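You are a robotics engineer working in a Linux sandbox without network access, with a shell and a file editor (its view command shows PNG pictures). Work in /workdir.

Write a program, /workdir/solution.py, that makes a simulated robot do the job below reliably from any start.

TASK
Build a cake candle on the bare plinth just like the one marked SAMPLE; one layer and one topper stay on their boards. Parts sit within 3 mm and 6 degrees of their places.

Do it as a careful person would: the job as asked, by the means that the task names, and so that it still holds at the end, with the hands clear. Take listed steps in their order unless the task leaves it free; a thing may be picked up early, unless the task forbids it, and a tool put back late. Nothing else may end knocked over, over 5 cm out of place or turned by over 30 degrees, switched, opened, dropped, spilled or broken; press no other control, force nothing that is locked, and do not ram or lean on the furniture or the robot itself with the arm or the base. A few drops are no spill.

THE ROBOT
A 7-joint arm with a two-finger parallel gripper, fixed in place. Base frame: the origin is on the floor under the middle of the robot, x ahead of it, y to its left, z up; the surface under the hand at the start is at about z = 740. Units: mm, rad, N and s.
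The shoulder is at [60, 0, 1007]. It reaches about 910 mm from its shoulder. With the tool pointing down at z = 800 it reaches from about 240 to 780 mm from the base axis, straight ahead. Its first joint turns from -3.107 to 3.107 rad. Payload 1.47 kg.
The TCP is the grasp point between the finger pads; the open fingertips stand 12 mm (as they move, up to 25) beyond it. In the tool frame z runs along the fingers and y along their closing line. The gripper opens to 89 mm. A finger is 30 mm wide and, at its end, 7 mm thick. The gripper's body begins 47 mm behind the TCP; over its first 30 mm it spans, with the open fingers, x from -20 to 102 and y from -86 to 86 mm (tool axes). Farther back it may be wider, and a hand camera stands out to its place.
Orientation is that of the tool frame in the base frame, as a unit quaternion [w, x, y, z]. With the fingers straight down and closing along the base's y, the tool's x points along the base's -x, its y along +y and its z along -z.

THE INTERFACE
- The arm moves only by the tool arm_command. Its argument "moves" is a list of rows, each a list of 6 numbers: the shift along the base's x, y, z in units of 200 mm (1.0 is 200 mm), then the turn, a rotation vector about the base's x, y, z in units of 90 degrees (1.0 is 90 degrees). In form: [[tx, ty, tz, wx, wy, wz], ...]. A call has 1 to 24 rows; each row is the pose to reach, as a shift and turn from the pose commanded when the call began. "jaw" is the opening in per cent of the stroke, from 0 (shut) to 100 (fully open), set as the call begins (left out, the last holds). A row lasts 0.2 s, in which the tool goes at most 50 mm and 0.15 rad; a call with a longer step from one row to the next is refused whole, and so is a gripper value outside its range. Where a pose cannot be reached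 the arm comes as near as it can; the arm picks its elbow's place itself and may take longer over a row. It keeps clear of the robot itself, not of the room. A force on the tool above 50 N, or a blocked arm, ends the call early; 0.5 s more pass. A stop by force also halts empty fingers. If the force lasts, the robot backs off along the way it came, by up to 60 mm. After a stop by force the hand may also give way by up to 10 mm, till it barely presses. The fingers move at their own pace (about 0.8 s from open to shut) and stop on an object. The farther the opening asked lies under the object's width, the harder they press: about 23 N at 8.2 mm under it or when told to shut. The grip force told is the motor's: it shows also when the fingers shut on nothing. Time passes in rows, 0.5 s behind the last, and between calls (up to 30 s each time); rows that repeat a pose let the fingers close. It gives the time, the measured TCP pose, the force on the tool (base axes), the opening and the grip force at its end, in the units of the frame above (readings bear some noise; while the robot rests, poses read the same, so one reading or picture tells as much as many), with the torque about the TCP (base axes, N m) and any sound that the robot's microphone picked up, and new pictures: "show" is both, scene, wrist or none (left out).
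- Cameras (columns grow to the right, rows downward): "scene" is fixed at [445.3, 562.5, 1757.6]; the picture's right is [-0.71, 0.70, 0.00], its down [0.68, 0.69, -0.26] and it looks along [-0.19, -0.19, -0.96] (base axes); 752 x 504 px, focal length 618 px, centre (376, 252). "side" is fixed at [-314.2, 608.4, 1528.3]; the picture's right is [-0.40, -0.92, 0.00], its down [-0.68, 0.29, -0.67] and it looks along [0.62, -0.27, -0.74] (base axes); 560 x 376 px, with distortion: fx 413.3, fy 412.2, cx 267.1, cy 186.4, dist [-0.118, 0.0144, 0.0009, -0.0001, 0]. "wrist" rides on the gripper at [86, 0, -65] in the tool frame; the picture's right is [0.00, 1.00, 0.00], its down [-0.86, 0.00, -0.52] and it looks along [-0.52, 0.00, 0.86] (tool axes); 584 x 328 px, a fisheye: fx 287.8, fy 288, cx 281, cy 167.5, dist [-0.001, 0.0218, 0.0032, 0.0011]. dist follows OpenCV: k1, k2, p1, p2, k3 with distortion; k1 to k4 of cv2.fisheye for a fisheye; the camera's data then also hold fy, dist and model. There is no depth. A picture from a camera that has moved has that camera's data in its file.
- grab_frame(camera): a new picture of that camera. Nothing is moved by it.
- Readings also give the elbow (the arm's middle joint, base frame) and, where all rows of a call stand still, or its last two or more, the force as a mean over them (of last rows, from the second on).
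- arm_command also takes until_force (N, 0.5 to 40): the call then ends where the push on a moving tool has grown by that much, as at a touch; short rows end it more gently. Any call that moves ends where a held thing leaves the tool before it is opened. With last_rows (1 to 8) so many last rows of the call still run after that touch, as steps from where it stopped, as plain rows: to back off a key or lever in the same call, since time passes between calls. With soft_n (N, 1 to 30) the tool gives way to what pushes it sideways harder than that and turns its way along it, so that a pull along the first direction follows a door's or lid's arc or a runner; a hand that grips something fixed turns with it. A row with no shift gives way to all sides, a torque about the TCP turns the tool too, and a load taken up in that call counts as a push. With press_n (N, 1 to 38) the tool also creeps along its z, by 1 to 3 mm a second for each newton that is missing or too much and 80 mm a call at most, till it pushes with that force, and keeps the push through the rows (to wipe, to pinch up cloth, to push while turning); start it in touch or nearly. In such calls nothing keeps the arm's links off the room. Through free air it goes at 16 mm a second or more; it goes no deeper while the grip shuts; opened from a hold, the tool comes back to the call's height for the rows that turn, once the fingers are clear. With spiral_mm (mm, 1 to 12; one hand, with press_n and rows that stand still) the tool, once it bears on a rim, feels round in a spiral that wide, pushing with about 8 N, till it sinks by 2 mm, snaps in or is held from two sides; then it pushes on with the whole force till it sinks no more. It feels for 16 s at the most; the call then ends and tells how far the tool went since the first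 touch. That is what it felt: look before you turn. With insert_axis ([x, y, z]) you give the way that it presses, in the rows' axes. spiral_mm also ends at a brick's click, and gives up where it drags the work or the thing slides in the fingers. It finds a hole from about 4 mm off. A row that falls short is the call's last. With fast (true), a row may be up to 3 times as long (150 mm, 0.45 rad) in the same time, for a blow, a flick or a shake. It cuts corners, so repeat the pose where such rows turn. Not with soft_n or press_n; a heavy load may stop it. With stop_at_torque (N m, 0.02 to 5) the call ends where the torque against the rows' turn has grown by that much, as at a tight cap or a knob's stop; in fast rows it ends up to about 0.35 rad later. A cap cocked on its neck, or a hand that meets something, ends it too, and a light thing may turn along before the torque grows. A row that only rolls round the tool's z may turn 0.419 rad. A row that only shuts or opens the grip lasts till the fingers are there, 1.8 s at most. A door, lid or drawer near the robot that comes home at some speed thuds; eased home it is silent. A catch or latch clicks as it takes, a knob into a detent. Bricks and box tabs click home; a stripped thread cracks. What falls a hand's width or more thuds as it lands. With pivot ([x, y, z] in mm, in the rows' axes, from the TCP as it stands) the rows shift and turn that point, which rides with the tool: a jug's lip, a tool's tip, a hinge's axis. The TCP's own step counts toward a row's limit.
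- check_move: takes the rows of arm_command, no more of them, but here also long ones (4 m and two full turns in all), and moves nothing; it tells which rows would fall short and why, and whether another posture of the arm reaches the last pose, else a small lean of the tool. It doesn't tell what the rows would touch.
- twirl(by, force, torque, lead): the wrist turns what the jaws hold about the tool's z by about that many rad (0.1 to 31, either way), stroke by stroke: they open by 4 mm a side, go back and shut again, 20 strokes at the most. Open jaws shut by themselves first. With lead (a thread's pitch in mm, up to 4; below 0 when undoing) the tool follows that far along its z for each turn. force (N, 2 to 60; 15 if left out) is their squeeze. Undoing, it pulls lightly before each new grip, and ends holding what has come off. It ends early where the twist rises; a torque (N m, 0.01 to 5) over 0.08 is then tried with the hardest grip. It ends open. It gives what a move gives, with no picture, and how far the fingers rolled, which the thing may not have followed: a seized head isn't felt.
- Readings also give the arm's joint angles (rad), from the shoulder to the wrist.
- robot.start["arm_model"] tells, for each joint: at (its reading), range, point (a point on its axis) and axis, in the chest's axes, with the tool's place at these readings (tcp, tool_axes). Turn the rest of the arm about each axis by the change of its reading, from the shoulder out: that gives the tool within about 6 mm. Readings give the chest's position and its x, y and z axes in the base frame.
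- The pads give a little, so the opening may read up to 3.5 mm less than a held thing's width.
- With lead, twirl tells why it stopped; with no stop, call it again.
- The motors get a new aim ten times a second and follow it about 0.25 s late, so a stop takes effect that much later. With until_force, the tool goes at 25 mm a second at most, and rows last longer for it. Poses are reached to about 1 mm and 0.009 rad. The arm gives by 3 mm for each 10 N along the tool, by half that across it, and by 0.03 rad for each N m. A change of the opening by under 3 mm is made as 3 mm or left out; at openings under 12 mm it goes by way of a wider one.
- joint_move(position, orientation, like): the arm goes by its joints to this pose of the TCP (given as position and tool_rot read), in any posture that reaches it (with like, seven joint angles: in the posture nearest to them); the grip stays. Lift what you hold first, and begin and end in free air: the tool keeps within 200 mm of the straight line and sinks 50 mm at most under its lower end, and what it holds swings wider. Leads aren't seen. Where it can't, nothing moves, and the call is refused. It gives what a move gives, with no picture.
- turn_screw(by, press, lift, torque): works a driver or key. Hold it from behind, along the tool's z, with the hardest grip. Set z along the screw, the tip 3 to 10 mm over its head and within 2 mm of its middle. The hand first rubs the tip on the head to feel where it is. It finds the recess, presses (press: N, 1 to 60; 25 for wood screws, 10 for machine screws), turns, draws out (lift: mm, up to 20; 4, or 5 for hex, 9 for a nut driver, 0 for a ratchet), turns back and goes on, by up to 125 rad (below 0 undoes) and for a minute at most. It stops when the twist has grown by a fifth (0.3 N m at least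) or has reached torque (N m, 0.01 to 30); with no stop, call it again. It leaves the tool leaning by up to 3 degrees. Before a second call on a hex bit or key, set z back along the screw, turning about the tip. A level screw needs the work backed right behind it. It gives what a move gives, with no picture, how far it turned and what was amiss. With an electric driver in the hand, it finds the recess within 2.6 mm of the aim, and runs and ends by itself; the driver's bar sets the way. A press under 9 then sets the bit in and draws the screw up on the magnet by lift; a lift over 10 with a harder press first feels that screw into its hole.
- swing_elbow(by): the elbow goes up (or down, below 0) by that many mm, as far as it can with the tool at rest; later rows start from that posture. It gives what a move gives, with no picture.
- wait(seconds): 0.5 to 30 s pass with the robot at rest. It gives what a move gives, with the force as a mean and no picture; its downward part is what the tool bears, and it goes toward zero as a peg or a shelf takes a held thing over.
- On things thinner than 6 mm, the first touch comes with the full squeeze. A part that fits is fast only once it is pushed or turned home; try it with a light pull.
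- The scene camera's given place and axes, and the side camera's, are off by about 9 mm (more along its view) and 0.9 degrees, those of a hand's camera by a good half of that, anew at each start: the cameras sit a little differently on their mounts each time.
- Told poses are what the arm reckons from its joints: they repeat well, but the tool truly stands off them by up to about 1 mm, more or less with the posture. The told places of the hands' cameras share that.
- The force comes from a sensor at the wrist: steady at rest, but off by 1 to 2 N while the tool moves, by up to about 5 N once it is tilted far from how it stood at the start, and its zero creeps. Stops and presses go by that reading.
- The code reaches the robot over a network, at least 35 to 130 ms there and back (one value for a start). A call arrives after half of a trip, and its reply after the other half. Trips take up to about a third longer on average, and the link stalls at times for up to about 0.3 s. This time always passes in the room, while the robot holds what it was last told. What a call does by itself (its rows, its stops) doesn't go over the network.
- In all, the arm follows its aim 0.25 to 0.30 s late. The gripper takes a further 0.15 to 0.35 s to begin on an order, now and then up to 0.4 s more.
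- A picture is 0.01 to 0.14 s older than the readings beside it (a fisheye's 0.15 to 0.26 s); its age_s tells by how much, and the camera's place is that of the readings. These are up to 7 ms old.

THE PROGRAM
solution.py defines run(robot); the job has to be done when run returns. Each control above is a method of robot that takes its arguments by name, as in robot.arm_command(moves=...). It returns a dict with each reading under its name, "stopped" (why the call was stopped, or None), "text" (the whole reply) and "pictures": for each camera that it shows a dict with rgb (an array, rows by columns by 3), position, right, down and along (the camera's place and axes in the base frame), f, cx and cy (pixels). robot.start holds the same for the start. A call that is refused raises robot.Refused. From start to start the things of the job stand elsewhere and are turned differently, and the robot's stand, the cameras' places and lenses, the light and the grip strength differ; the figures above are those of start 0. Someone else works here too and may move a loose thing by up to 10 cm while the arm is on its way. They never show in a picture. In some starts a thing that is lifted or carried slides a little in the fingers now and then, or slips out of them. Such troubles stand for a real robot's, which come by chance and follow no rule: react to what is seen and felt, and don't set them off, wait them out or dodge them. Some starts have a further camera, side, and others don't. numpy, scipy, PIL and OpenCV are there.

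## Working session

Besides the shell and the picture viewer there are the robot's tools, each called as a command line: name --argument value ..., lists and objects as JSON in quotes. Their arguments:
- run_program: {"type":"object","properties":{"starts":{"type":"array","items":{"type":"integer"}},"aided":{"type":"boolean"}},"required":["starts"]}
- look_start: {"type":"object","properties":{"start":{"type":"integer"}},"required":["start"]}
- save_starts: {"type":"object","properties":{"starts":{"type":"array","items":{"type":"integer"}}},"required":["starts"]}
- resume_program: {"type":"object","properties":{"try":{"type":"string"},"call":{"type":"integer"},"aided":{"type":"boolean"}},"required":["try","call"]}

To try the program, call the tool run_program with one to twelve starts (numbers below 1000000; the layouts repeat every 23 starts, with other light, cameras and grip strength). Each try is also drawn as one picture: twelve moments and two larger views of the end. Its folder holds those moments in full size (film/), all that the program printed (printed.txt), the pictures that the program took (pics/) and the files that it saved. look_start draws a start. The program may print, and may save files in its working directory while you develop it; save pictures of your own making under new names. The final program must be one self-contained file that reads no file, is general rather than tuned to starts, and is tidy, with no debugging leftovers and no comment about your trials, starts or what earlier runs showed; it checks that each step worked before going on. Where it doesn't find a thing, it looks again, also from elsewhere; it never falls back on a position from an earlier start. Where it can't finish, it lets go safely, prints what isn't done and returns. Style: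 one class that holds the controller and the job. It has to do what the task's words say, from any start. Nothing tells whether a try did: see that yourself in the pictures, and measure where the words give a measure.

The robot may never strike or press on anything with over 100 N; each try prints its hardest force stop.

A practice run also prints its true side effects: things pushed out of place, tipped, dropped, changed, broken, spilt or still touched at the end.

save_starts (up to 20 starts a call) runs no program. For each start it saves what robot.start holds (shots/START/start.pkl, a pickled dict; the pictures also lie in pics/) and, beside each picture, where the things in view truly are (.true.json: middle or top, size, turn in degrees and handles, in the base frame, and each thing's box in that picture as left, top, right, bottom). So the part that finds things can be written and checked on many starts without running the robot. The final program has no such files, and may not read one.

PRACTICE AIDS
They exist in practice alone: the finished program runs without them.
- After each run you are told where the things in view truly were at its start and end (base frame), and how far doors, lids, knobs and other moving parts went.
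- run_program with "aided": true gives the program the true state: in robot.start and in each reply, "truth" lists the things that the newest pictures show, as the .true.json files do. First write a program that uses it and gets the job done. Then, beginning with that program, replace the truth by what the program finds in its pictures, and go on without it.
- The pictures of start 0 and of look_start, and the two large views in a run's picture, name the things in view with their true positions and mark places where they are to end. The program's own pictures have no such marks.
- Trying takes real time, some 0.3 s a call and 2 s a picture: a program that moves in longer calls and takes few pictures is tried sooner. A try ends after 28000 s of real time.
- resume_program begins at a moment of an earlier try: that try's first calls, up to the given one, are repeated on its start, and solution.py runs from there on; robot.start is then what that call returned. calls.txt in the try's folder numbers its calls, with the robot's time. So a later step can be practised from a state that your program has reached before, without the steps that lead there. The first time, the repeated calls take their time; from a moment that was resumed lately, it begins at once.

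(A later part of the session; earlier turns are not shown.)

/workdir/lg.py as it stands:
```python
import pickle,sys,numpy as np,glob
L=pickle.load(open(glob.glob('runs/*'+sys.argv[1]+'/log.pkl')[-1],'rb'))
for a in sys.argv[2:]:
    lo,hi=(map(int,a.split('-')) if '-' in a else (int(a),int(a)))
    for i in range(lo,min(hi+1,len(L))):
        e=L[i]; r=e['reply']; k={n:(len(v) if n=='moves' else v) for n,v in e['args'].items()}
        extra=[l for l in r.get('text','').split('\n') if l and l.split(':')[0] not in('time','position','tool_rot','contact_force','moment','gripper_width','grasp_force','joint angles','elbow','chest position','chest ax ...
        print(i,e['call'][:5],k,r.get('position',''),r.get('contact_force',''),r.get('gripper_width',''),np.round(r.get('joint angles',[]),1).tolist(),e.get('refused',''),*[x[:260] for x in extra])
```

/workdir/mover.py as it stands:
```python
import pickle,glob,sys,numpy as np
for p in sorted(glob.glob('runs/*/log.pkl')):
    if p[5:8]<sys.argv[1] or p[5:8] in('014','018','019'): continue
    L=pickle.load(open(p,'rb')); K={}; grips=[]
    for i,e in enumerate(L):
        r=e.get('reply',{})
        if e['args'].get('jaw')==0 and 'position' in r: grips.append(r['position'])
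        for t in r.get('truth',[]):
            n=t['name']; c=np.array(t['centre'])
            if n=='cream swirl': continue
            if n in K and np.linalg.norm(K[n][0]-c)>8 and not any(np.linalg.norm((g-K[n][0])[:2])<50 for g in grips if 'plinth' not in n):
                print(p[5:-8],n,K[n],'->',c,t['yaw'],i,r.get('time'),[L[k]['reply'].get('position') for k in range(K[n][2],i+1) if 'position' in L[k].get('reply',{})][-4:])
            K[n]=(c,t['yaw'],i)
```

```bash
cd /workdir && sed -i "s/e\['args'\].get/e.get('args',{}).get/" mover.py && python3 mover.py 009 | cut -c1-260
```

```text
009_start101 red chime candle (array([950.,  13., 778.]), -45.0, 43) -> [979. -16. 778.] -45.0 43 None []
009_start101 red chime candle (array([979., -16., 778.]), -45.0, 43) -> [950.  13. 778.] -45.0 50 73.7 [[517.2, 246.8, 879.8], [475.0, 100.3, 888.9], [419.8, 230.2, 889.0], [629.6, 168.9, 880.1]]
009_start101 red chime candle (array([950.,  13., 778.]), -45.0, 51) -> [979. -16. 778.] -45.0 51 None []
009_start101 red chime candle (array([979., -16., 778.]), -45.0, 51) -> [950.  13. 778.] -45.0 54 77.8 [[572.6, 297.9, 880.0], [689.7, 223.0, 879.2]]
009_start101 red chime candle (array([950.,  13., 778.]), -45.0, 55) -> [979. -16. 778.] -45.0 55 None []
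009_start102 red chime candle (array([986.,  48., 778.]), -45.0, 12) -> [1014.   20.  778.] -45.0 12 19.3 [[734.1, 183.9, 950.6]]
009_start102 red chime candle (array([1014.,   20.,  778.]), -45.0, 12) -> [986.  48. 778.] -45.0 13 None [[734.1, 183.9, 950.6]]
009_start102 red chime candle (array([986.,  48., 778.]), -45.0, 13) -> [1014.   20.  778.] -45.0 13 None []
009_start102 red chime candle (array([1014.,   20.,  778.]), -45.0, 13) -> [986.  48. 778.] -45.0 31 51.7 [[471.9, 473.2, 876.4], [559.3, 463.5, 875.0], [554.5, 423.8, 867.9], [631.1, 103.5, 880.5]]
009_start102 red chime candle (array([986.,  48., 778.]), -45.0, 31) -> [1014.   20.  778.] -45.0 31 51.7 [[631.1, 103.5, 880.5]]
009_start102 red chime candle (array([1014.,   20.,  778.]), -45.0, 31) -> [1042.   -8.  778.] -45.0 31 51.7 [[631.1, 103.5, 880.5]]
009_start102 red chime candle (array([1042.,   -8.,  778.]), -45.0, 31) -> [986.  48. 778.] -45.0 32 None [[631.1, 103.5, 880.5]]
009_start102 red chime candle (array([986.,  48., 778.]), -45.0, 32) -> [1014.   20.  778.] -45.0 32 None []
009_start102 red chime candle (array([1014.,   20.,  778.]), -45.0, 32) -> [1042.   -8.  778.] -45.0 32 None []
009_start102 red chime candle (array([1042.,   -8.,  778.]), -45.0, 32) -> [986.  48. 778.] -45.0 33 53.7 [[591.0, 237.9, 879.3]]
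009_start102 red chime candle (array([986.,  48., 778.]), -45.0, 35) -> [1014.   20.  778.] -45.0 35 55.4 [[590.7, 126.6, 879.9]]
009_start102 red chime candle (array([1014.,   20.,  778.]), -45.0, 35) -> [986.  48. 778.] -45.0 36 56.7 [[590.7, 126.6, 879.9], [592.2, 126.5, 879.5]]
009_start102 red chime candle (array([986.,  48., 778.]), -45.0, 36) -> [1014.   20.  778.] -45.0 36 56.7 [[592.2, 126.5, 879.5]]
009_start102 red chime candle (array([1014.,   20.,  778.]), -45.0, 36) -> [986.  48. 778.] -45.0 37 None [[592.2, 126.5, 879.5]]
009_start102 red chime candle (array([986.,  48., 778.]), -45.0, 37) -> [1014.   20.  778.] -45.0 37 None []
009_start102 red chime candle (array([1014.,   20.,  778.]), -45.0, 37) -> [986.  48. 778.] -45.0 40 60.5 [[541.1, 256.8, 880.4], [628.9, 182.4, 879.6]]
009_start102 red chime candle (array([986.,  48., 778.]), -45.0, 40) -> [1014.   20.  778.] -45.0 40 60.5 [[628.9, 182.4, 879.6]]
009_start102 red chime candle (array([1014.,   20.,  778.]), -45.0, 40) -> [986.  48. 778.] -45.0 41 None [[628.9, 182.4, 879.6]]
009_start102 red chime candle (array([986.,  48., 778.]), -45.0, 41) -> [1014.   20.  778.] -45.0 41 None []
009_start102 red chime candle (array([1014.,   20.,  778.]), -45.0, 41) -> [986.  48. 778.] -45.0 48 68.9 [[570.2, 310.7, 879.7], [552.4, 148.9, 880.4], [493.5, 277.2, 880.0], [673.0, 252.9, 879.7]]
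009_start102 red chime candle (array([986.,  48., 778.]), -45.0, 48) -> [1014.   20.  778.] -45.0 48 68.9 [[673.0, 252.9, 879.7]]
009_start102 red chime candle (array([1014.,   20.,  778.]), -45.0, 48) -> [986.  48. 778.] -45.0 49 None [[673.0, 252.9, 879.7]]
009_start102 red chime candle (array([986.,  48., 778.]), -45.0, 49) -> [1014.   20.  778.] -45.0 49 None []
009_start102 red chime candle (array([1014.,   20.,  778.]), -45.0, 49) -> [986.  48. 778.] -45.0 52 72.9 [[604.6, 374.6, 879.7], [727.3, 330.0, 872.8]]
009_start103 red chime candle (array([950.,  83., 778.]), -45.0, 38) -> [979.  55. 778.] -45.0 38 59.0 [[742.2, 317.3, 872.1]]
009_start103 red chime candle (array([979.,  55., 778.]), -45.0, 38) -> [950.  83. 778.] -45.0 39 None [[742.2, 317.3, 872.1]]
009_start103 red chime candle (array([950.,  83., 778.]), -45.0, 39) -> [979.  55. 778.] -45.0 39 None []
009_start103 red chime candle (array([979.,  55., 778.]), -45.0, 39) -> [950.  83. 778.] -45.0 42 63.0 [[670.8, 438.6, 872.7], [656.3, 278.0, 878.8]]
009_start103 red chime candle (array([950.,  83., 778.]), -45.0, 42) -> [979.  55. 778.] -45.0 42 63.0 [[656.3, 278.0, 878.8]]
009_start103 red chime candle (array([979.,  55., 778.]), -45.0, 42) -> [950.  83. 778.] -45.0 43 None [[656.3, 278.0, 878.8]]
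009_start103 red chime candle (array([950.,  83., 778.]), -45.0, 43) -> [979.  55. 778.] -45.0 43 None []
009_start103 red chime candle (array([979.,  55., 778.]), -45.0, 43) -> [950.  83. 778.] -45.0 46 66.8 [[584.7, 398.0, 879.6], [584.0, 245.3, 879.2]]
009_start103 red chime candle (array([950.,  83., 778.]), -45.0, 46) -> [979.  55. 778.] -45.0 46 66.8 [[584.0, 245.3, 879.2]]
009_start103 red chime candle (array([979.,  55., 778.]), -45.0, 46) -> [950.  83. 778.] -45.0 47 None [[584.0, 245.3, 879.2]]
009_start103 red chime candle (array([950.,  83., 778.]), -45.0, 47) -> [979.  55. 778.] -45.0 47 None []
009_start104 red chime candle (array([950.,  83., 778.]), -45.0, 13) -> [979.  55. 778.] -45.0 13 None []
009_start105 red chime candle (array([915., -23., 778.]), -45.0, 13) -> [943. -51. 778.] -45.0 13 19.6 [[741.1, 153.6, 949.6]]
009_start105 red chime candle (array([943., -51., 778.]), -45.0, 13) -> [915. -23. 778.] -45.0 14 None [[741.1, 153.6, 949.6]]
009_start105 red chime candle (array([915., -23., 778.]), -45.0, 14) -> [943. -51. 778.] -45.0 14 None []
009_start106 red chime candle (array([950.,  13., 778.]), -45.0, 12) -> [979. -16. 778.] -45.0 12 19.3 [[726.1, 210.9, 949.9]]
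009_start106 red chime candle (array([979., -16., 778.]), -45.0, 12) -> [950.  13. 778.] -45.0 13 None [[726.1, 210.9, 949.9]]
009_start106 red chime candle (array([950.,  13., 778.]), -45.0, 13) -> [979. -16. 778.] -45.0 13 None []
009_start106 red chime candle (array([979., -16., 778.]), -45.0, 13) -> [950.  13. 778.] -45.0 41 None [[494.9, 216.0, 889.0], [521.4, 125.0, 889.1], [465.8, 253.9, 889.4], [592.1, 162.3, 879.5]]
009_start106 red chime candle (array([950.,  13., 778.]), -45.0, 41) -> [979. -16. 778.] -45.0 41 None []
009_start106 red chime candle (array([979., -16., 778.]), -45.0, 41) -> [950.  13. 778.] -45.0 45 None [[533.8, 290.9, 880.5], [662.1, 202.4, 879.0]]
009_start106 red chime candle (array([950.,  13., 778.]), -45.0, 45) -> [979. -16. 778.] -45.0 45 None []
009_start106 red chime candle (array([979., -16., 778.]), -45.0, 45) -> [950.  13. 778.] -45.0 48 68.9 [[602.5, 329.9, 880.0], [744.5, 248.9, 872.5]]
009_start106 red chime candle (array([950.,  13., 778.]), -45.0, 49) -> [979. -16. 778.] -45.0 49 None []
009_start107 red chime candle (array([915.,  48., 778.]), -45.0, 12) -> [943.  20. 778.] -45.0 12 16.8 [[708.7, 261.4, 951.5]]
009_start107 red chime candle (array([943.,  20., 778.]), -45.0, 12) -> [915.  48. 778.] -45.0 13 None [[708.7, 261.4, 951.5]]
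009_start107 red chime candle (array([915.,  48., 778.]), -45.0, 13) -> [943.  20. 778.] -45.0 13 None []
009_start109 red chime candle (array([986.,  48., 778.]), -45.0, 12) -> [1014.   20.  778.] -45.0 12 17.2 [[711.8, 253.0, 950.8]]
009_start109 red chime candle (array([1014.,   20.,  778.]), -45.0, 12) -> [986.  48. 778.] -45.0 13 None [[711.8, 253.0, 950.8]]
009_start109 red chime candle (array([986.,  48., 778.]), -45.0, 13) -> [1014.   20.  778.] -45.0 13 None []
009_start113 red chime candle (array([915., -23., 778.]), -45.0, 12) -> [943. -51. 778.] -45.0 12 17.4 [[734.7, 183.2, 949.9]]
009_start113 red chime candle (array([943., -51., 778.]), -45.0, 12) -> [915. -23. 778.] -45.0 13 None [[734.7, 183.2, 949.9]]
009_start113 red chime candle (array([915., -23., 778.]), -45.0, 13) -> [943. -51. 778.] -45.0 13 None []
009_start113 red chime candle (array([943., -51., 778.]), -45.0, 13) -> [915. -23. 778.] -45.0 40 57.6 [[446.3, 73.6, 889.1], [446.3, 73.4, 889.0], [396.3, 204.6, 889.4], [508.2, 99.9, 889.0]]
009_start113 red chime candle (array([915., -23., 778.]), -45.0, 44) -> [943. -51. 778.] -45.0 44 61.6 [[593.8, 137.1, 879.2]]
009_start113 red chime candle (array([943., -51., 778.]), -45.0, 44) -> [915. -23. 778.] -45.0 45 None [[593.8, 137.1, 879.2]]
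009_start113 red chime candle (array([915., -23., 778.]), -45.0, 45) -> [943. -51. 778.] -45.0 45 None []
009_start113 red chime candle (array([943., -51., 778.]), -45.0, 45) -> [915. -23. 778.] -45.0 48 65.4 [[541.0, 267.2, 879.6], [667.4, 169.6, 880.1]]
009_start113 red chime candle (array([915., -23., 778.]), -45.0, 48) -> [943. -51. 778.] -45.0 48 65.4 [[667.4, 169.6, 880.1]]
009_start113 red chime candle (array([943., -51., 778.]), -45.0, 48) -> [915. -23. 778.] -45.0 49 None [[667.4, 169.6, 880.1]]
009_start113 red chime candle (array([915., -23., 778.]), -45.0, 49) -> [943. -51. 778.] -45.0 49 None []
010_start111 red chime candle (array([809.,  13., 778.]), -45.0, 62) -> [837. -16. 778.] -45.0 62 99.8 [[428.6, 167.0, 779.7]]
010_start111 red chime candle (array([837., -16., 778.]), -45.0, 62) -> [809.  13. 778.] -45.0 63 101.4 [[428.6, 167.0, 779.7], [428.6, 167.0, 779.6]]
010_start111 red chime candle (array([809.,  13., 778.]), -45.0, 63) -> [837. -16. 778.] -45.0 63 101.4 [[428.6, 167.0, 779.6]]
010_start111 red chime candle (array([837., -16., 778.]), -45.0, 63) -> [809.  13. 778.] -45.0 64 103.0 [[428.6, 167.0, 779.6], [428.5, 167.2, 890.7]]
010_start111 wax macaron (array([255., 343., 876.]), 106.0, 66) -> [255. 343. 790.] 106.0 67 110.9 [[255.0, 343.3, 898.6], [254.9, 343.3, 812.5]]
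010_start111 wax macaron (array([255., 343., 790.]), 106.0, 67) -> [274. 355. 753.] 107.0 68 113.5 [[254.9, 343.3, 812.5], [347.8, 403.6, 813.0]]
010_start111 wax heart (array([311., 405., 876.]), -62.0, 82) -> [273. 419. 756.] -61.0 83 136.9 [[310.9, 405.1, 897.4], [208.1, 445.3, 898.2]]
010_start111 wax strawberry (array([154., 430., 879.]), -52.0, 96) -> [154. 430. 793.] -51.0 97 157.9 [[153.9, 430.1, 898.0], [154.4, 430.4, 812.4]]
010_start111 wax strawberry (array([154., 430., 793.]), -51.0, 97) -> [181. 424. 756.] -58.0 98 160.5 [[154.4, 430.4, 812.4], [260.2, 399.5, 813.5]]
010_start111 wax blueberry (array([160., 410., 874.]), -85.0, 113) -> [115. 451. 753.] -74.0 114 184.4 [[159.4, 409.7, 897.8], [154.8, 519.2, 898.3]]
010_start111 red chime candle (array([809.,  13., 778.]), -45.0, 127) -> [837. -16. 778.] -45.0 127 205.6 [[505.1, 261.6, 894.7]]
010_start111 red chime candle (array([837., -16., 778.]), -45.0, 127) -> [809.  13. 778.] -45.0 128 206.8 [[505.1, 261.6, 894.7], [505.0, 261.6, 894.5]]
010_start111 red chime candle (array([809.,  13., 778.]), -45.0, 128) -> [837. -16. 778.] -45.0 128 206.8 [[505.0, 261.6, 894.5]]
010_start111 red chime candle (array([837., -16., 778.]), -45.0, 128) -> [809.  13. 778.] -45.0 129 208.2 [[505.0, 261.6, 894.5], [505.6, 261.7, 834.4]]
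010_start111 red chime candle (array([809.,  13., 778.]), -45.0, 129) -> [837. -16. 778.] -45.0 129 208.2 [[505.6, 261.7, 834.4]]
010_start111 red chime candle (array([837., -16., 778.]), -45.0, 129) -> [809.  13. 778.] -45.0 130 210.5 [[505.6, 261.7, 834.4], [505.5, 261.7, 834.5]]
010_start111 red chime candle (array([809.,  13., 778.]), -45.0, 130) -> [837. -16. 778.] -45.0 130 210.5 [[505.5, 261.7, 834.5]]
010_start111 red chime candle (array([837., -16., 778.]), -45.0, 130) -> [809.  13. 778.] -45.0 131 211.9 [[505.5, 261.7, 834.5], [505.0, 261.7, 900.2]]
010_start111 red chime candle (array([809.,  13., 778.]), -45.0, 131) -> [837. -16. 778.] -45.0 131 211.9 [[505.0, 261.7, 900.2]]
010_start111 red chime candle (array([837., -16., 778.]), -45.0, 131) -> [809.  13. 778.] -45.0 132 215.7 [[505.0, 261.7, 900.2], [457.4, 233.8, 928.2]]
010_start111 red chime candle (array([809.,  13., 778.]), -45.0, 134) -> [837. -16. 778.] -45.0 134 217.4 [[477.8, 161.8, 889.3]]
010_start111 red chime candle (array([837., -16., 778.]), -45.0, 134) -> [809.  13. 778.] -45.0 135 None [[477.8, 161.8, 889.3]]
010_start111 red chime candle (array([809.,  13., 778.]), -45.0, 135) -> [837. -16. 778.] -45.0 135 None []
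010_start114 wax macaron (array([314., 343., 873.]), 110.0, 64) -> [302. 368. 875.] 132.0 65 114.8 [[313.3, 343.2, 896.8], [301.7, 367.9, 898.1]]
010_start114 wax macaron (array([302., 368., 875.]), 131.0, 66) -> [322. 363. 767.] -56.0 67 117.9 [[301.4, 367.9, 898.0], [300.9, 367.5, 898.0]]
010_start114 wax heart (array([284., 375., 874.]), -52.0, 80) -> [284. 373. 794.] -52.0 81 140.4 [[284.3, 374.5, 898.1], [284.0, 372.6, 818.4]]
010_start114 wax heart (array([284., 373., 794.]), -52.0, 81) -> [251. 404. 762.] -122.0 82 143.0 [[284.0, 372.6, 818.4], [250.7, 478.2, 813.7]]
010_start114 wax strawberry (array([232., 371., 878.]), 175.0, 97) -> [189. 410. 751.] -85.0 98 170.2 [[231.8, 370.7, 898.5], [177.0, 467.2, 897.6]]
010_start114 wax blueberry (array([194., 419., 875.]), -81.0, 111) -> [194. 419. 790.] -81.0 112 192.9 [[193.7, 419.3, 897.8], [193.7, 418.8, 812.6]]
010_start114 wax blueberry (array([194., 419., 790.]), -81.0, 112) -> [199. 422. 753.] 178.0 113 195.5 [[193.7, 418.8, 812.6], [124.7, 506.3, 813.1]]
010_start115 red chime candle (array([844.,  48., 778.]), -45.0, 63) -> [873.  20. 778.] -45.0 63 99.9 [[459.3, 179.6, 779.9]]
010_start115 red chime candle (array([873.,  20., 778.]), -45.0, 63) -> [844.  48. 778.] -45.0 64 101.6 [[459.3, 179.6, 779.9], [459.3, 179.6, 779.9]]
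010_start115 red chime candle (array([844.,  48., 778.]), -45.0, 64) -> [873.  20. 778.] -45.0 64 101.6 [[459.3, 179.6, 779.9]]
010_start115 red chime candle (array([873.,  20., 778.]), -45.0, 64) -> [844.  48. 778.] -45.0 65 103.3 [[459.3, 179.6, 779.9], [458.6, 179.9, 890.1]]
010_start115 wax macaron (array([337., 341., 876.]), 10.0, 67) -> [357. 338. 751.] 85.0 68 108.8 [[337.6, 340.9, 899.0], [338.5, 340.6, 897.3]]
010_start115 wax heart (array([309., 347., 870.]), -33.0, 81) -> [309. 346. 785.] -32.0 82 130.9 [[309.3, 347.0, 897.7], [308.7, 346.5, 812.5]]
010_start115 wax heart (array([309., 346., 785.]), -32.0, 82) -> [318. 399. 746.] 8.0 83 133.6 [[308.7, 346.5, 812.5], [314.8, 457.7, 813.2]]
010_start115 wax strawberry (array([259., 447., 878.]), -65.0, 98) -> [219. 394. 751.] -80.0 99 160.5 [[259.4, 446.8, 897.8], [236.6, 338.4, 898.3]]
010_start115 wax blueberry (array([162., 430., 873.]), -42.0, 112) -> [162. 429. 789.] -41.0 113 182.2 [[162.8, 429.7, 897.2], [162.6, 428.9, 813.7]]
010_start115 wax blueberry (array([162., 429., 789.]), -41.0, 113) -> [223. 456. 753.] -101.0 114 184.8 [[162.6, 428.9, 813.7], [266.7, 465.0, 812.4]]
015_start184 red chime candle (array([844.,  48., 778.]), -45.0, 15) -> [873.  20. 778.] -45.0 15 20.9 [[607.6, 290.8, 950.1]]
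015_start184 red chime candle (array([873.,  20., 778.]), -45.0, 15) -> [844.  48. 778.] -45.0 16 None [[607.6, 290.8, 950.1]]
< truncated lines 113-134 >
....0]]
015_start184 red chime candle (array([844.,  48., 778.]), -45.0, 230) -> [873.  20. 778.] -45.0 230 393.8 [[458.3, 179.4, 782.0]]
015_start184 red chime candle (array([873.,  20., 778.]), -45.0, 230) -> [844.  48. 778.] -45.0 231 395.5 [[458.3, 179.4, 782.0], [458.3, 179.4, 782.0]]
015_start184 red chime candle (array([844.,  48., 778.]), -45.0, 231) -> [873.  20. 778.] -45.0 231 395.5 [[458.3, 179.4, 782.0]]
015_start184 red chime candle (array([873.,  20., 778.]), -45.0, 231) -> [844.  48. 778.] -45.0 232 397.0 [[458.3, 179.4, 782.0], [458.0, 179.5, 827.2]]
015_start184 red chime candle (array([844.,  48., 778.]), -45.0, 232) -> [873.  20. 778.] -45.0 232 397.0 [[458.0, 179.5, 827.2]]
015_start184 red chime candle (array([873.,  20., 778.]), -45.0, 232) -> [844.  48. 778.] -45.0 233 398.1 [[458.0, 179.5, 827.2], [457.8, 179.5, 891.6]]
015_start184 wax macaron (array([504., 424., 867.]), -22.0, 247) -> [440. 519. 866.] -22.0 248 418.9 [[439.4, 518.6, 892.0]]
015_start184 wax macaron (array([440., 519., 866.]), -22.0, 248) -> [441. 519. 827.] -22.0 249 421.5 [[439.4, 518.6, 892.0], [441.0, 518.7, 852.3]]
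015_start184 red chime candle (array([844.,  48., 778.]), -45.0, 325) -> [873.  20. 778.] -45.0 325 526.0 [[609.3, 295.7, 993.0]]
015_start184 red chime candle (array([873.,  20., 778.]), -45.0, 325) -> [844.  48. 778.] -45.0 326 527.5 [[609.3, 295.7, 993.0], [608.1, 294.7, 937.7]]
015_start184 red chime candle (array([844.,  48., 778.]), -45.0, 326) -> [873.  20. 778.] -45.0 326 527.5 [[608.1, 294.7, 937.7]]
015_start184 red chime candle (array([873.,  20., 778.]), -45.0, 326) -> [844.  48. 778.] -45.0 327 None [[608.1, 294.7, 937.7]]
015_start184 red chime candle (array([844.,  48., 778.]), -45.0, 327) -> [873.  20. 778.] -45.0 327 None []
015_start184 red chime candle (array([873.,  20., 778.]), -45.0, 327) -> [844.  48. 778.] -45.0 336 542.9 [[45.9, 623.2, 938.3], [43.6, 752.9, 938.6], [439.6, 650.3, 937.9], [723.6, 356.6, 938.4]]
015_start184 red chime candle (array([844.,  48., 778.]), -45.0, 354) -> [873.  20. 778.] -45.0 354 581.7 [[608.9, 295.8, 937.9]]
015_start184 red chime candle (array([873.,  20., 778.]), -45.0, 354) -> [844.  48. 778.] -45.0 355 None [[608.9, 295.8, 937.9]]
015_start184 red chime candle (array([844.,  48., 778.]), -45.0, 355) -> [873.  20. 778.] -45.0 355 None []
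015_start184 red chime candle (array([873.,  20., 778.]), -45.0, 355) -> [844.  48. 778.] -45.0 364 597.2 [[46.1, 622.6, 937.9], [43.1, 752.6, 938.9], [440.3, 651.0, 937.9], [723.2, 356.1, 938.5]]
015_start184 red chime candle (array([844.,  48., 778.]), -45.0, 386) -> [873.  20. 778.] -45.0 386 642.8 [[608.6, 295.9, 937.7]]
015_start184 red chime candle (array([873.,  20., 778.]), -45.0, 386) -> [844.  48. 778.] -45.0 387 None [[608.6, 295.9, 937.7]]
015_start184 red chime candle (array([844.,  48., 778.]), -45.0, 387) -> [873.  20. 778.] -45.0 387 None []
015_start184 red chime candle (array([873.,  20., 778.]), -45.0, 387) -> [844.  48. 778.] -45.0 396 658.1 [[45.8, 623.4, 938.2], [43.2, 753.0, 937.7], [440.1, 650.2, 938.7], [723.8, 356.2, 938.0]]
015_start184 red chime candle (array([844.,  48., 778.]), -45.0, 418) -> [873.  20. 778.] -45.0 418 704.2 [[609.4, 295.6, 938.3]]
015_start184 red chime candle (array([873.,  20., 778.]), -45.0, 418) -> [844.  48. 778.] -45.0 419 None [[609.4, 295.6, 938.3]]
015_start184 red chime candle (array([844.,  48., 778.]), -45.0, 419) -> [873.  20. 778.] -45.0 419 None []
015_start184 red chime candle (array([873.,  20., 778.]), -45.0, 419) -> [844.  48. 778.] -45.0 428 719.6 [[46.0, 622.9, 938.4], [43.9, 753.1, 938.0], [439.1, 650.4, 938.3], [724.1, 356.5, 938.5]]
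015_start186 red chime candle (array([880.,  13., 778.]), -45.0, 14) -> [908. -16. 778.] -45.0 14 21.0 [[635.6, 228.3, 950.1]]
015_start186 red chime candle (array([908., -16., 778.]), -45.0, 14) -> [880.  13. 778.] -45.0 15 None [[635.6, 228.3, 950.1]]
015_start186 red chime candle (array([880.,  13., 778.]), -45.0, 15) -> [908. -16. 778.] -45.0 15 None []
015_start186 red chime candle (array([908., -16., 778.]), -45.0, 15) -> [880.  13. 778.] -45.0 24 36.3 [[117.7, 616.3, 950.8], [130.5, 746.2, 949.8], [509.9, 599.1, 951.3], [756.4, 275.9, 950.3]]
015_start186 red chime candle (array([880.,  13., 778.]), -45.0, 25) -> [908. -16. 778.] -45.0 25 None []
015_start186 red chime candle (array([908., -16., 778.]), -45.0, 25) -> [880.  13. 778.] -45.0 43 96.1 [[359.9, 492.4, 885.7], [430.6, 442.4, 886.8], [446.1, 431.2, 883.0], [587.4, 224.3, 884.6]]
015_start186 brown wax layer (array([481., 570., 861.]), -55.0, 55) -> [390. 507. 860.] -55.0 56 115.8 [[390.4, 506.8, 878.1]]
015_start186 brown wax layer (array([390., 507., 860.]), -55.0, 56) -> [390. 507. 782.] -55.0 57 119.8 [[390.4, 506.8, 878.1], [389.5, 507.4, 800.9]]
015_start186 brown wax layer (array([390., 507., 782.]), -55.0, 57) -> [390. 507. 762.] -55.0 58 121.5 [[389.5, 507.4, 800.9], [389.6, 507.4, 801.1]]
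015_start186 pink wax layer (array([295., 441., 860.]), -55.0, 76) -> [390. 507. 859.] -55.0 77 152.0 [[390.2, 506.3, 878.0]]
015_start186 pink wax layer (array([390., 507., 859.]), -55.0, 77) -> [390. 508. 782.] -55.0 78 156.0 [[390.2, 506.3, 878.0], [389.8, 507.2, 801.0]]
015_start186 pink wax layer (array([390., 508., 782.]), -55.0, 78) -> [390. 507. 774.] -55.0 79 157.7 [[389.8, 507.2, 801.0], [389.0, 508.7, 800.9]]
015_start186 yellow wax layer (array([296., 441., 860.]), -54.0, 99) -> [390. 507. 860.] -55.0 100 190.1 [[390.1, 507.0, 878.3]]
015_start186 yellow wax layer (array([390., 507., 860.]), -55.0, 100) -> [390. 508. 786.] -55.0 101 193.9 [[390.1, 507.0, 878.3], [389.4, 507.7, 804.3]]
015_start186 red chime candle (array([880.,  13., 778.]), -45.0, 109) -> [908. -16. 778.] -45.0 109 None []
015_start186 cream wax layer (array([295., 442., 854.]), -55.0, 120) -> [389. 507. 854.] -55.0 121 226.3 [[388.7, 507.0, 877.7]]
015_start186 cream wax layer (array([389., 507., 854.]), -55.0, 121) -> [390. 508. 798.] -55.0 122 229.7 [[388.7, 507.0, 877.7], [390.1, 507.7, 821.7]]
015_start186 white wax layer (array([296., 441., 859.]), -55.0, 141) -> [390. 507. 859.] -55.0 142 261.0 [[389.7, 507.2, 878.6]]
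015_start186 white wax layer (array([390., 507., 859.]), -55.0, 142) -> [390. 507. 810.] -54.0 143 264.1 [[389.7, 507.2, 878.6], [389.3, 507.3, 829.3]]
015_start186 wax heart (array([335., 383., 870.]), -53.0, 161) -> [302. 426. 756.] -55.0 162 294.6 [[335.6, 383.0, 891.4], [295.4, 441.8, 889.8]]
015_start186 wax heart (array([389., 508., 868.]), -55.0, 177) -> [390. 508. 823.] -55.0 178 321.8 [[388.9, 507.7, 890.1], [390.0, 507.6, 844.7]]
015_start186 red chime candle (array([908., -16., 778.]), -45.0, 109) -> [880.  13. 778.] -45.0 216 375.0 [[105.9, 463.6, 952.7], [341.4, 370.7, 953.7], [494.0, 169.6, 952.0], [633.3, 224.9, 942.9]]
015_start186 red chime candle (array([880.,  13., 778.]), -45.0, 216) -> [908. -16. 778.] -45.0 216 375.0 [[633.3, 224.9, 942.9]]
015_start186 red chime candle (array([908., -16., 778.]), -45.0, 216) -> [880.  13. 778.] -45.0 217 None [[633.3, 224.9, 942.9]]
015_start186 red chime candle (array([880.,  13., 778.]), -45.0, 217) -> [908. -16. 778.] -45.0 217 None []
015_start186 red chime candle (array([908., -16., 778.]), -45.0, 217) -> [880.  13. 778.] -45.0 227 None [[120.2, 612.7, 942.1], [131.8, 742.7, 941.8], [509.9, 595.9, 942.4], [754.6, 272.5, 941.7]]
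015_start186 red chime candle (array([880.,  13., 778.]), -45.0, 227) -> [908. -16. 778.] -45.0 227 None []
015_start186 red chime candle (array([908., -16., 778.]), -45.0, 227) -> [880.  13. 778.] -45.0 244 427.6 [[105.8, 463.6, 952.5], [341.2, 371.1, 953.4], [493.2, 168.8, 953.4], [633.5, 225.1, 940.7]]
015_start186 red chime candle (array([880.,  13., 778.]), -45.0, 244) -> [908. -16. 778.] -45.0 244 427.6 [[633.5, 225.1, 940.7]]
015_start186 red chime candle (array([908., -16., 778.]), -45.0, 244) -> [880.  13. 778.] -45.0 245 None [[633.5, 225.1, 940.7]]
015_start186 red chime candle (array([880.,  13., 778.]), -45.0, 245) -> [908. -16. 778.] -45.0 245 None []
015_start186 red chime candle (array([908., -16., 778.]), -45.0, 245) -> [880.  13. 778.] -45.0 255 None [[120.1, 612.9, 941.8], [131.8, 743.2, 941.8], [509.7, 595.3, 942.6], [754.9, 272.6, 942.0]]
015_start186 red chime candle (array([880.,  13., 778.]), -45.0, 255) -> [908. -16. 778.] -45.0 255 None []
015_start186 red chime candle (array([908., -16., 778.]), -45.0, 255) -> [880.  13. 778.] -45.0 276 485.4 [[106.2, 463.6, 953.4], [340.9, 370.5, 953.3], [493.8, 169.2, 952.6], [633.1, 225.6, 942.4]]
015_start186 red chime candle (array([880.,  13., 778.]), -45.0, 276) -> [908. -16. 778.] -45.0 276 485.4 [[633.1, 225.6, 942.4]]
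015_start186 red chime candle (array([908., -16., 778.]), -45.0, 276) -> [880.  13. 778.] -45.0 277 None [[633.1, 225.6, 942.4]]
015_start186 red chime candle (array([880.,  13., 778.]), -45.0, 277) -> [908. -16. 778.] -45.0 277 None []
015_start186 red chime candle (array([908., -16., 778.]), -45.0, 277) -> [880.  13. 778.] -45.0 287 None [[120.2, 613.4, 942.2], [132.4, 742.3, 942.1], [509.6, 595.7, 941.8], [754.4, 272.5, 942.1]]
015_start186 red chime candle (array([880.,  13., 778.]), -45.0, 287) -> [908. -16. 778.] -45.0 287 None []
015_start186 red chime candle (array([908., -16., 778.]), -45.0, 287) -> [880.  13. 778.] -45.0 308 544.3 [[105.8, 462.9, 952.4], [341.2, 371.3, 953.4], [493.4, 169.2, 953.0], [633.1, 225.0, 941.3]]
015_start186 red chime candle (array([880.,  13., 778.]), -45.0, 308) -> [908. -16. 778.] -45.0 308 544.3 [[633.1, 225.0, 941.3]]
015_start186 red chime candle (array([908., -16., 778.]), -45.0, 308) -> [880.  13. 778.] -45.0 309 None [[633.1, 225.0, 941.3]]
015_start186 red chime candle (array([880.,  13., 778.]), -45.0, 309) -> [908. -16. 778.] -45.0 309 None []
015_start186 red chime candle (array([908., -16., 778.]), -45.0, 309) -> [880.  13. 778.] -45.0 319 None [[119.9, 612.5, 942.0], [131.9, 742.8, 942.3], [509.9, 595.8, 941.9], [754.3, 272.4, 942.2]]
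015_start186 red chime candle (array([880.,  13., 778.]), -45.0, 319) -> [908. -16. 778.] -45.0 319 None []
015_start186 wax macaron (array([360., 549., 866.]), -83.0, 337) -> [360. 549. 820.] -84.0 338 605.3 [[358.8, 550.0, 891.4], [359.3, 549.6, 845.6]]
015_start186 red chime candle (array([908., -16., 778.]), -45.0, 319) -> [880.  13. 778.] -45.0 410 714.9 [[105.6, 464.1, 952.6], [341.6, 370.0, 953.5], [493.5, 170.0, 952.9], [633.7, 224.9, 941.6]]
015_start186 red chime candle (array([880.,  13., 778.]), -45.0, 410) -> [908. -16. 778.] -45.0 410 714.9 [[633.7, 224.9, 941.6]]
015_start186 red chime candle (array([908., -16., 778.]), -45.0, 410) -> [880.  13. 778.] -45.0 411 None [[633.7, 224.9, 941.6]]
015_start186 red chime candle (array([880.,  13., 778.]), -45.0, 411) -> [908. -16. 778.] -45.0 411 None []
015_start186 red chime candle (array([908., -16., 778.]), -45.0, 411) -> [880.  13. 778.] -45.0 421 None [[119.7, 613.2, 942.3], [131.9, 742.2, 942.4], [509.3, 595.4, 941.8], [754.6, 272.7, 942.6]]
015_start186 red chime candle (array([880.,  13., 778.]), -45.0, 421) -> [908. -16. 778.] -45.0 421 None []
015_start187 red chime candle (array([950., -58., 778.]), -45.0, 43) -> [979. -86. 778.] -45.0 43 88.2 [[626.4, 158.3, 894.9]]
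015_start187 red chime candle (array([979., -86., 778.]), -45.0, 43) -> [950. -58. 778.] -45.0 44 89.1 [[626.4, 158.3, 894.9], [625.5, 157.9, 893.7]]
015_start187 red chime candle (array([950., -58., 778.]), -45.0, 44) -> [979. -86. 778.] -45.0 44 89.1 [[625.5, 157.9, 893.7]]
015_start187 red chime candle (array([979., -86., 778.]), -45.0, 44) -> [950. -58. 778.] -45.0 45 None [[625.5, 157.9, 893.7]]
015_start187 red chime candle (array([950., -58., 778.]), -45.0, 45) -> [979. -86. 778.] -45.0 45 None []
015_start187 red chime candle (array([979., -86., 778.]), -45.0, 45) -> [950. -58. 778.] -45.0 48 94.8 [[578.8, 276.1, 894.6], [656.3, 234.5, 876.2]]
015_start187 brown wax layer (array([452., 242., 859.]), -12.0, 56) -> [477. 354. 859.] -13.0 57 107.4 [[476.6, 354.5, 875.9]]
015_start187 brown wax layer (array([477., 354., 859.]), -13.0, 57) -> [477. 354. 782.] -13.0 58 111.3 [[476.6, 354.5, 875.9], [476.7, 355.2, 799.0]]
015_start187 brown wax layer (array([477., 354., 782.]), -13.0, 58) -> [477. 354. 762.] -12.0 59 112.9 [[476.7, 355.2, 799.0], [476.7, 355.3, 799.0]]
015_start187 pink wax layer (array([453., 242., 859.]), -13.0, 77) -> [477. 353. 859.] -12.0 78 139.7 [[476.6, 354.3, 876.4]]
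015_start187 pink wax layer (array([477., 353., 859.]), -12.0, 78) -> [477. 353. 781.] -13.0 79 143.6 [[476.6, 354.3, 876.4], [476.8, 354.5, 798.3]]
015_start187 yellow wax layer (array([502., 466., 860.]), -13.0, 98) -> [477. 355. 859.] -13.0 99 172.5 [[477.0, 355.8, 876.1]]
015_start187 yellow wax layer (array([477., 355., 859.]), -13.0, 99) -> [478. 354. 844.] -13.0 100 174.1 [[477.0, 355.8, 876.1], [477.3, 355.4, 860.9]]
015_start187 yellow wax layer (array([478., 354., 844.]), -13.0, 100) -> [477. 355. 859.] -13.0 101 174.9 [[477.3, 355.4, 860.9], [476.5, 355.6, 875.6]]
015_start187 yellow wax layer (array([477., 355., 859.]), -13.0, 101) -> [276. 501. 860.] -45.0 102 177.6 [[476.5, 355.6, 875.6], [274.6, 501.4, 877.0]]
015_start187 yellow wax layer (array([502., 466., 860.]), -13.0, 119) -> [476. 355. 860.] -12.0 120 205.3 [[475.6, 355.9, 877.0]]
015_start187 yellow wax layer (array([476., 355., 860.]), -12.0, 120) -> [477. 354. 786.] -13.0 121 209.2 [[475.6, 355.9, 877.0], [476.2, 355.4, 803.3]]
015_start187 cream wax layer (array([453., 242., 860.]), -12.0, 140) -> [477. 353. 859.] -12.0 141 239.3 [[476.8, 354.2, 876.4]]
015_start187 cream wax layer (array([477., 353., 859.]), -12.0, 141) -> [477. 353. 798.] -13.0 142 242.7 [[476.8, 354.2, 876.4], [476.7, 354.1, 814.9]]
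015_start187 white wax layer (array([502., 466., 860.]), -12.0, 162) -> [478. 354. 859.] -13.0 163 271.4 [[476.9, 355.1, 876.0]]
015_start187 white wax layer (array([478., 354., 859.]), -13.0, 163) -> [478. 354. 810.] -13.0 164 274.3 [[476.9, 355.1, 876.0], [476.4, 355.2, 826.8]]
015_start187 wax heart (array([453., 242., 870.]), -12.0, 196) -> [476. 354. 868.] -11.0 197 324.2 [[476.3, 354.7, 887.4]]
015_start187 wax heart (array([476., 354., 868.]), -11.0, 197) -> [476. 353. 823.] -12.0 198 327.0 [[476.3, 354.7, 887.4], [476.5, 354.3, 842.3]]
015_start187 wax strawberry (array([494., 452., 869.]), -99.0, 232) -> [528. 344. 869.] -99.0 233 372.0 [[527.2, 344.4, 887.0]]
015_start187 wax strawberry (array([528., 344., 869.]), -99.0, 233) -> [529. 344. 831.] -99.0 234 374.6 [[527.2, 344.4, 887.0], [527.8, 344.4, 849.5]]
015_start187 wax macaron (array([432., 250., 866.]), -41.0, 268) -> [426. 365. 866.] -41.0 269 421.4 [[426.2, 366.0, 890.2]]
015_start187 wax macaron (array([426., 365., 866.]), -41.0, 269) -> [427. 365. 821.] -41.0 270 424.1 [[426.2, 366.0, 890.2], [426.4, 365.6, 844.9]]Traceback (most recent call last):
  File "/workdir/mover.py", line 13, in <module>
    K[n]=(c,t['yaw'],i)
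            ~^^^^^^^
KeyError: 'yaw'
```

```bash
cd /workdir && cat runs/01[1-7]*/notes.txt | awk '$2=="lowered"{k=($3=="swirl")?"swirl":(($3=="heart"||$3=="strawberry"||$3=="macaron")?"peg":"layer"); n[k]++; if($4>2) s[k]=s[k]" "$4} END{for(k in n) print k,n[k],s[k]}'; python3 lg.py 015_start187 99-101 | cut -c1-250
```

```text
layer 93  5.6 4.6 7.6 7.7 5.3 6.1 7.6 5.3 58.2 7.1
peg 34  6.7 8.5 2.8 8.9 6.6 6.0 6.5 8.0 2.1
swirl 23 
99 arm_c {'moves': 6} [477.0, 355.8, 876.1] [0.2, 0.4, -0.9] 50.0 [0.5, 0.4, 0.3, 1.8, -0.1, 0.9, -2.1]  mean force: [0.06, 0.09, -0.86]
100 arm_c {'moves': 11, 'until_force': 7.0} [477.3, 355.4, 860.9] [-0.2, -0.3, 0.3] 50.0 [0.5, 0.4, 0.3, 1.9, -0.1, 0.9, -2.1]  stopped in row 4: the force on the tool changed by as much as was asked; the commanded pose now lies on the row's line, as
101 arm_c {'moves': 1} [476.5, 355.6, 875.6] [0.2, 0.6, -1.2] 50.0 [0.5, 0.4, 0.3, 1.9, -0.1, 0.9, -2.1] 
```

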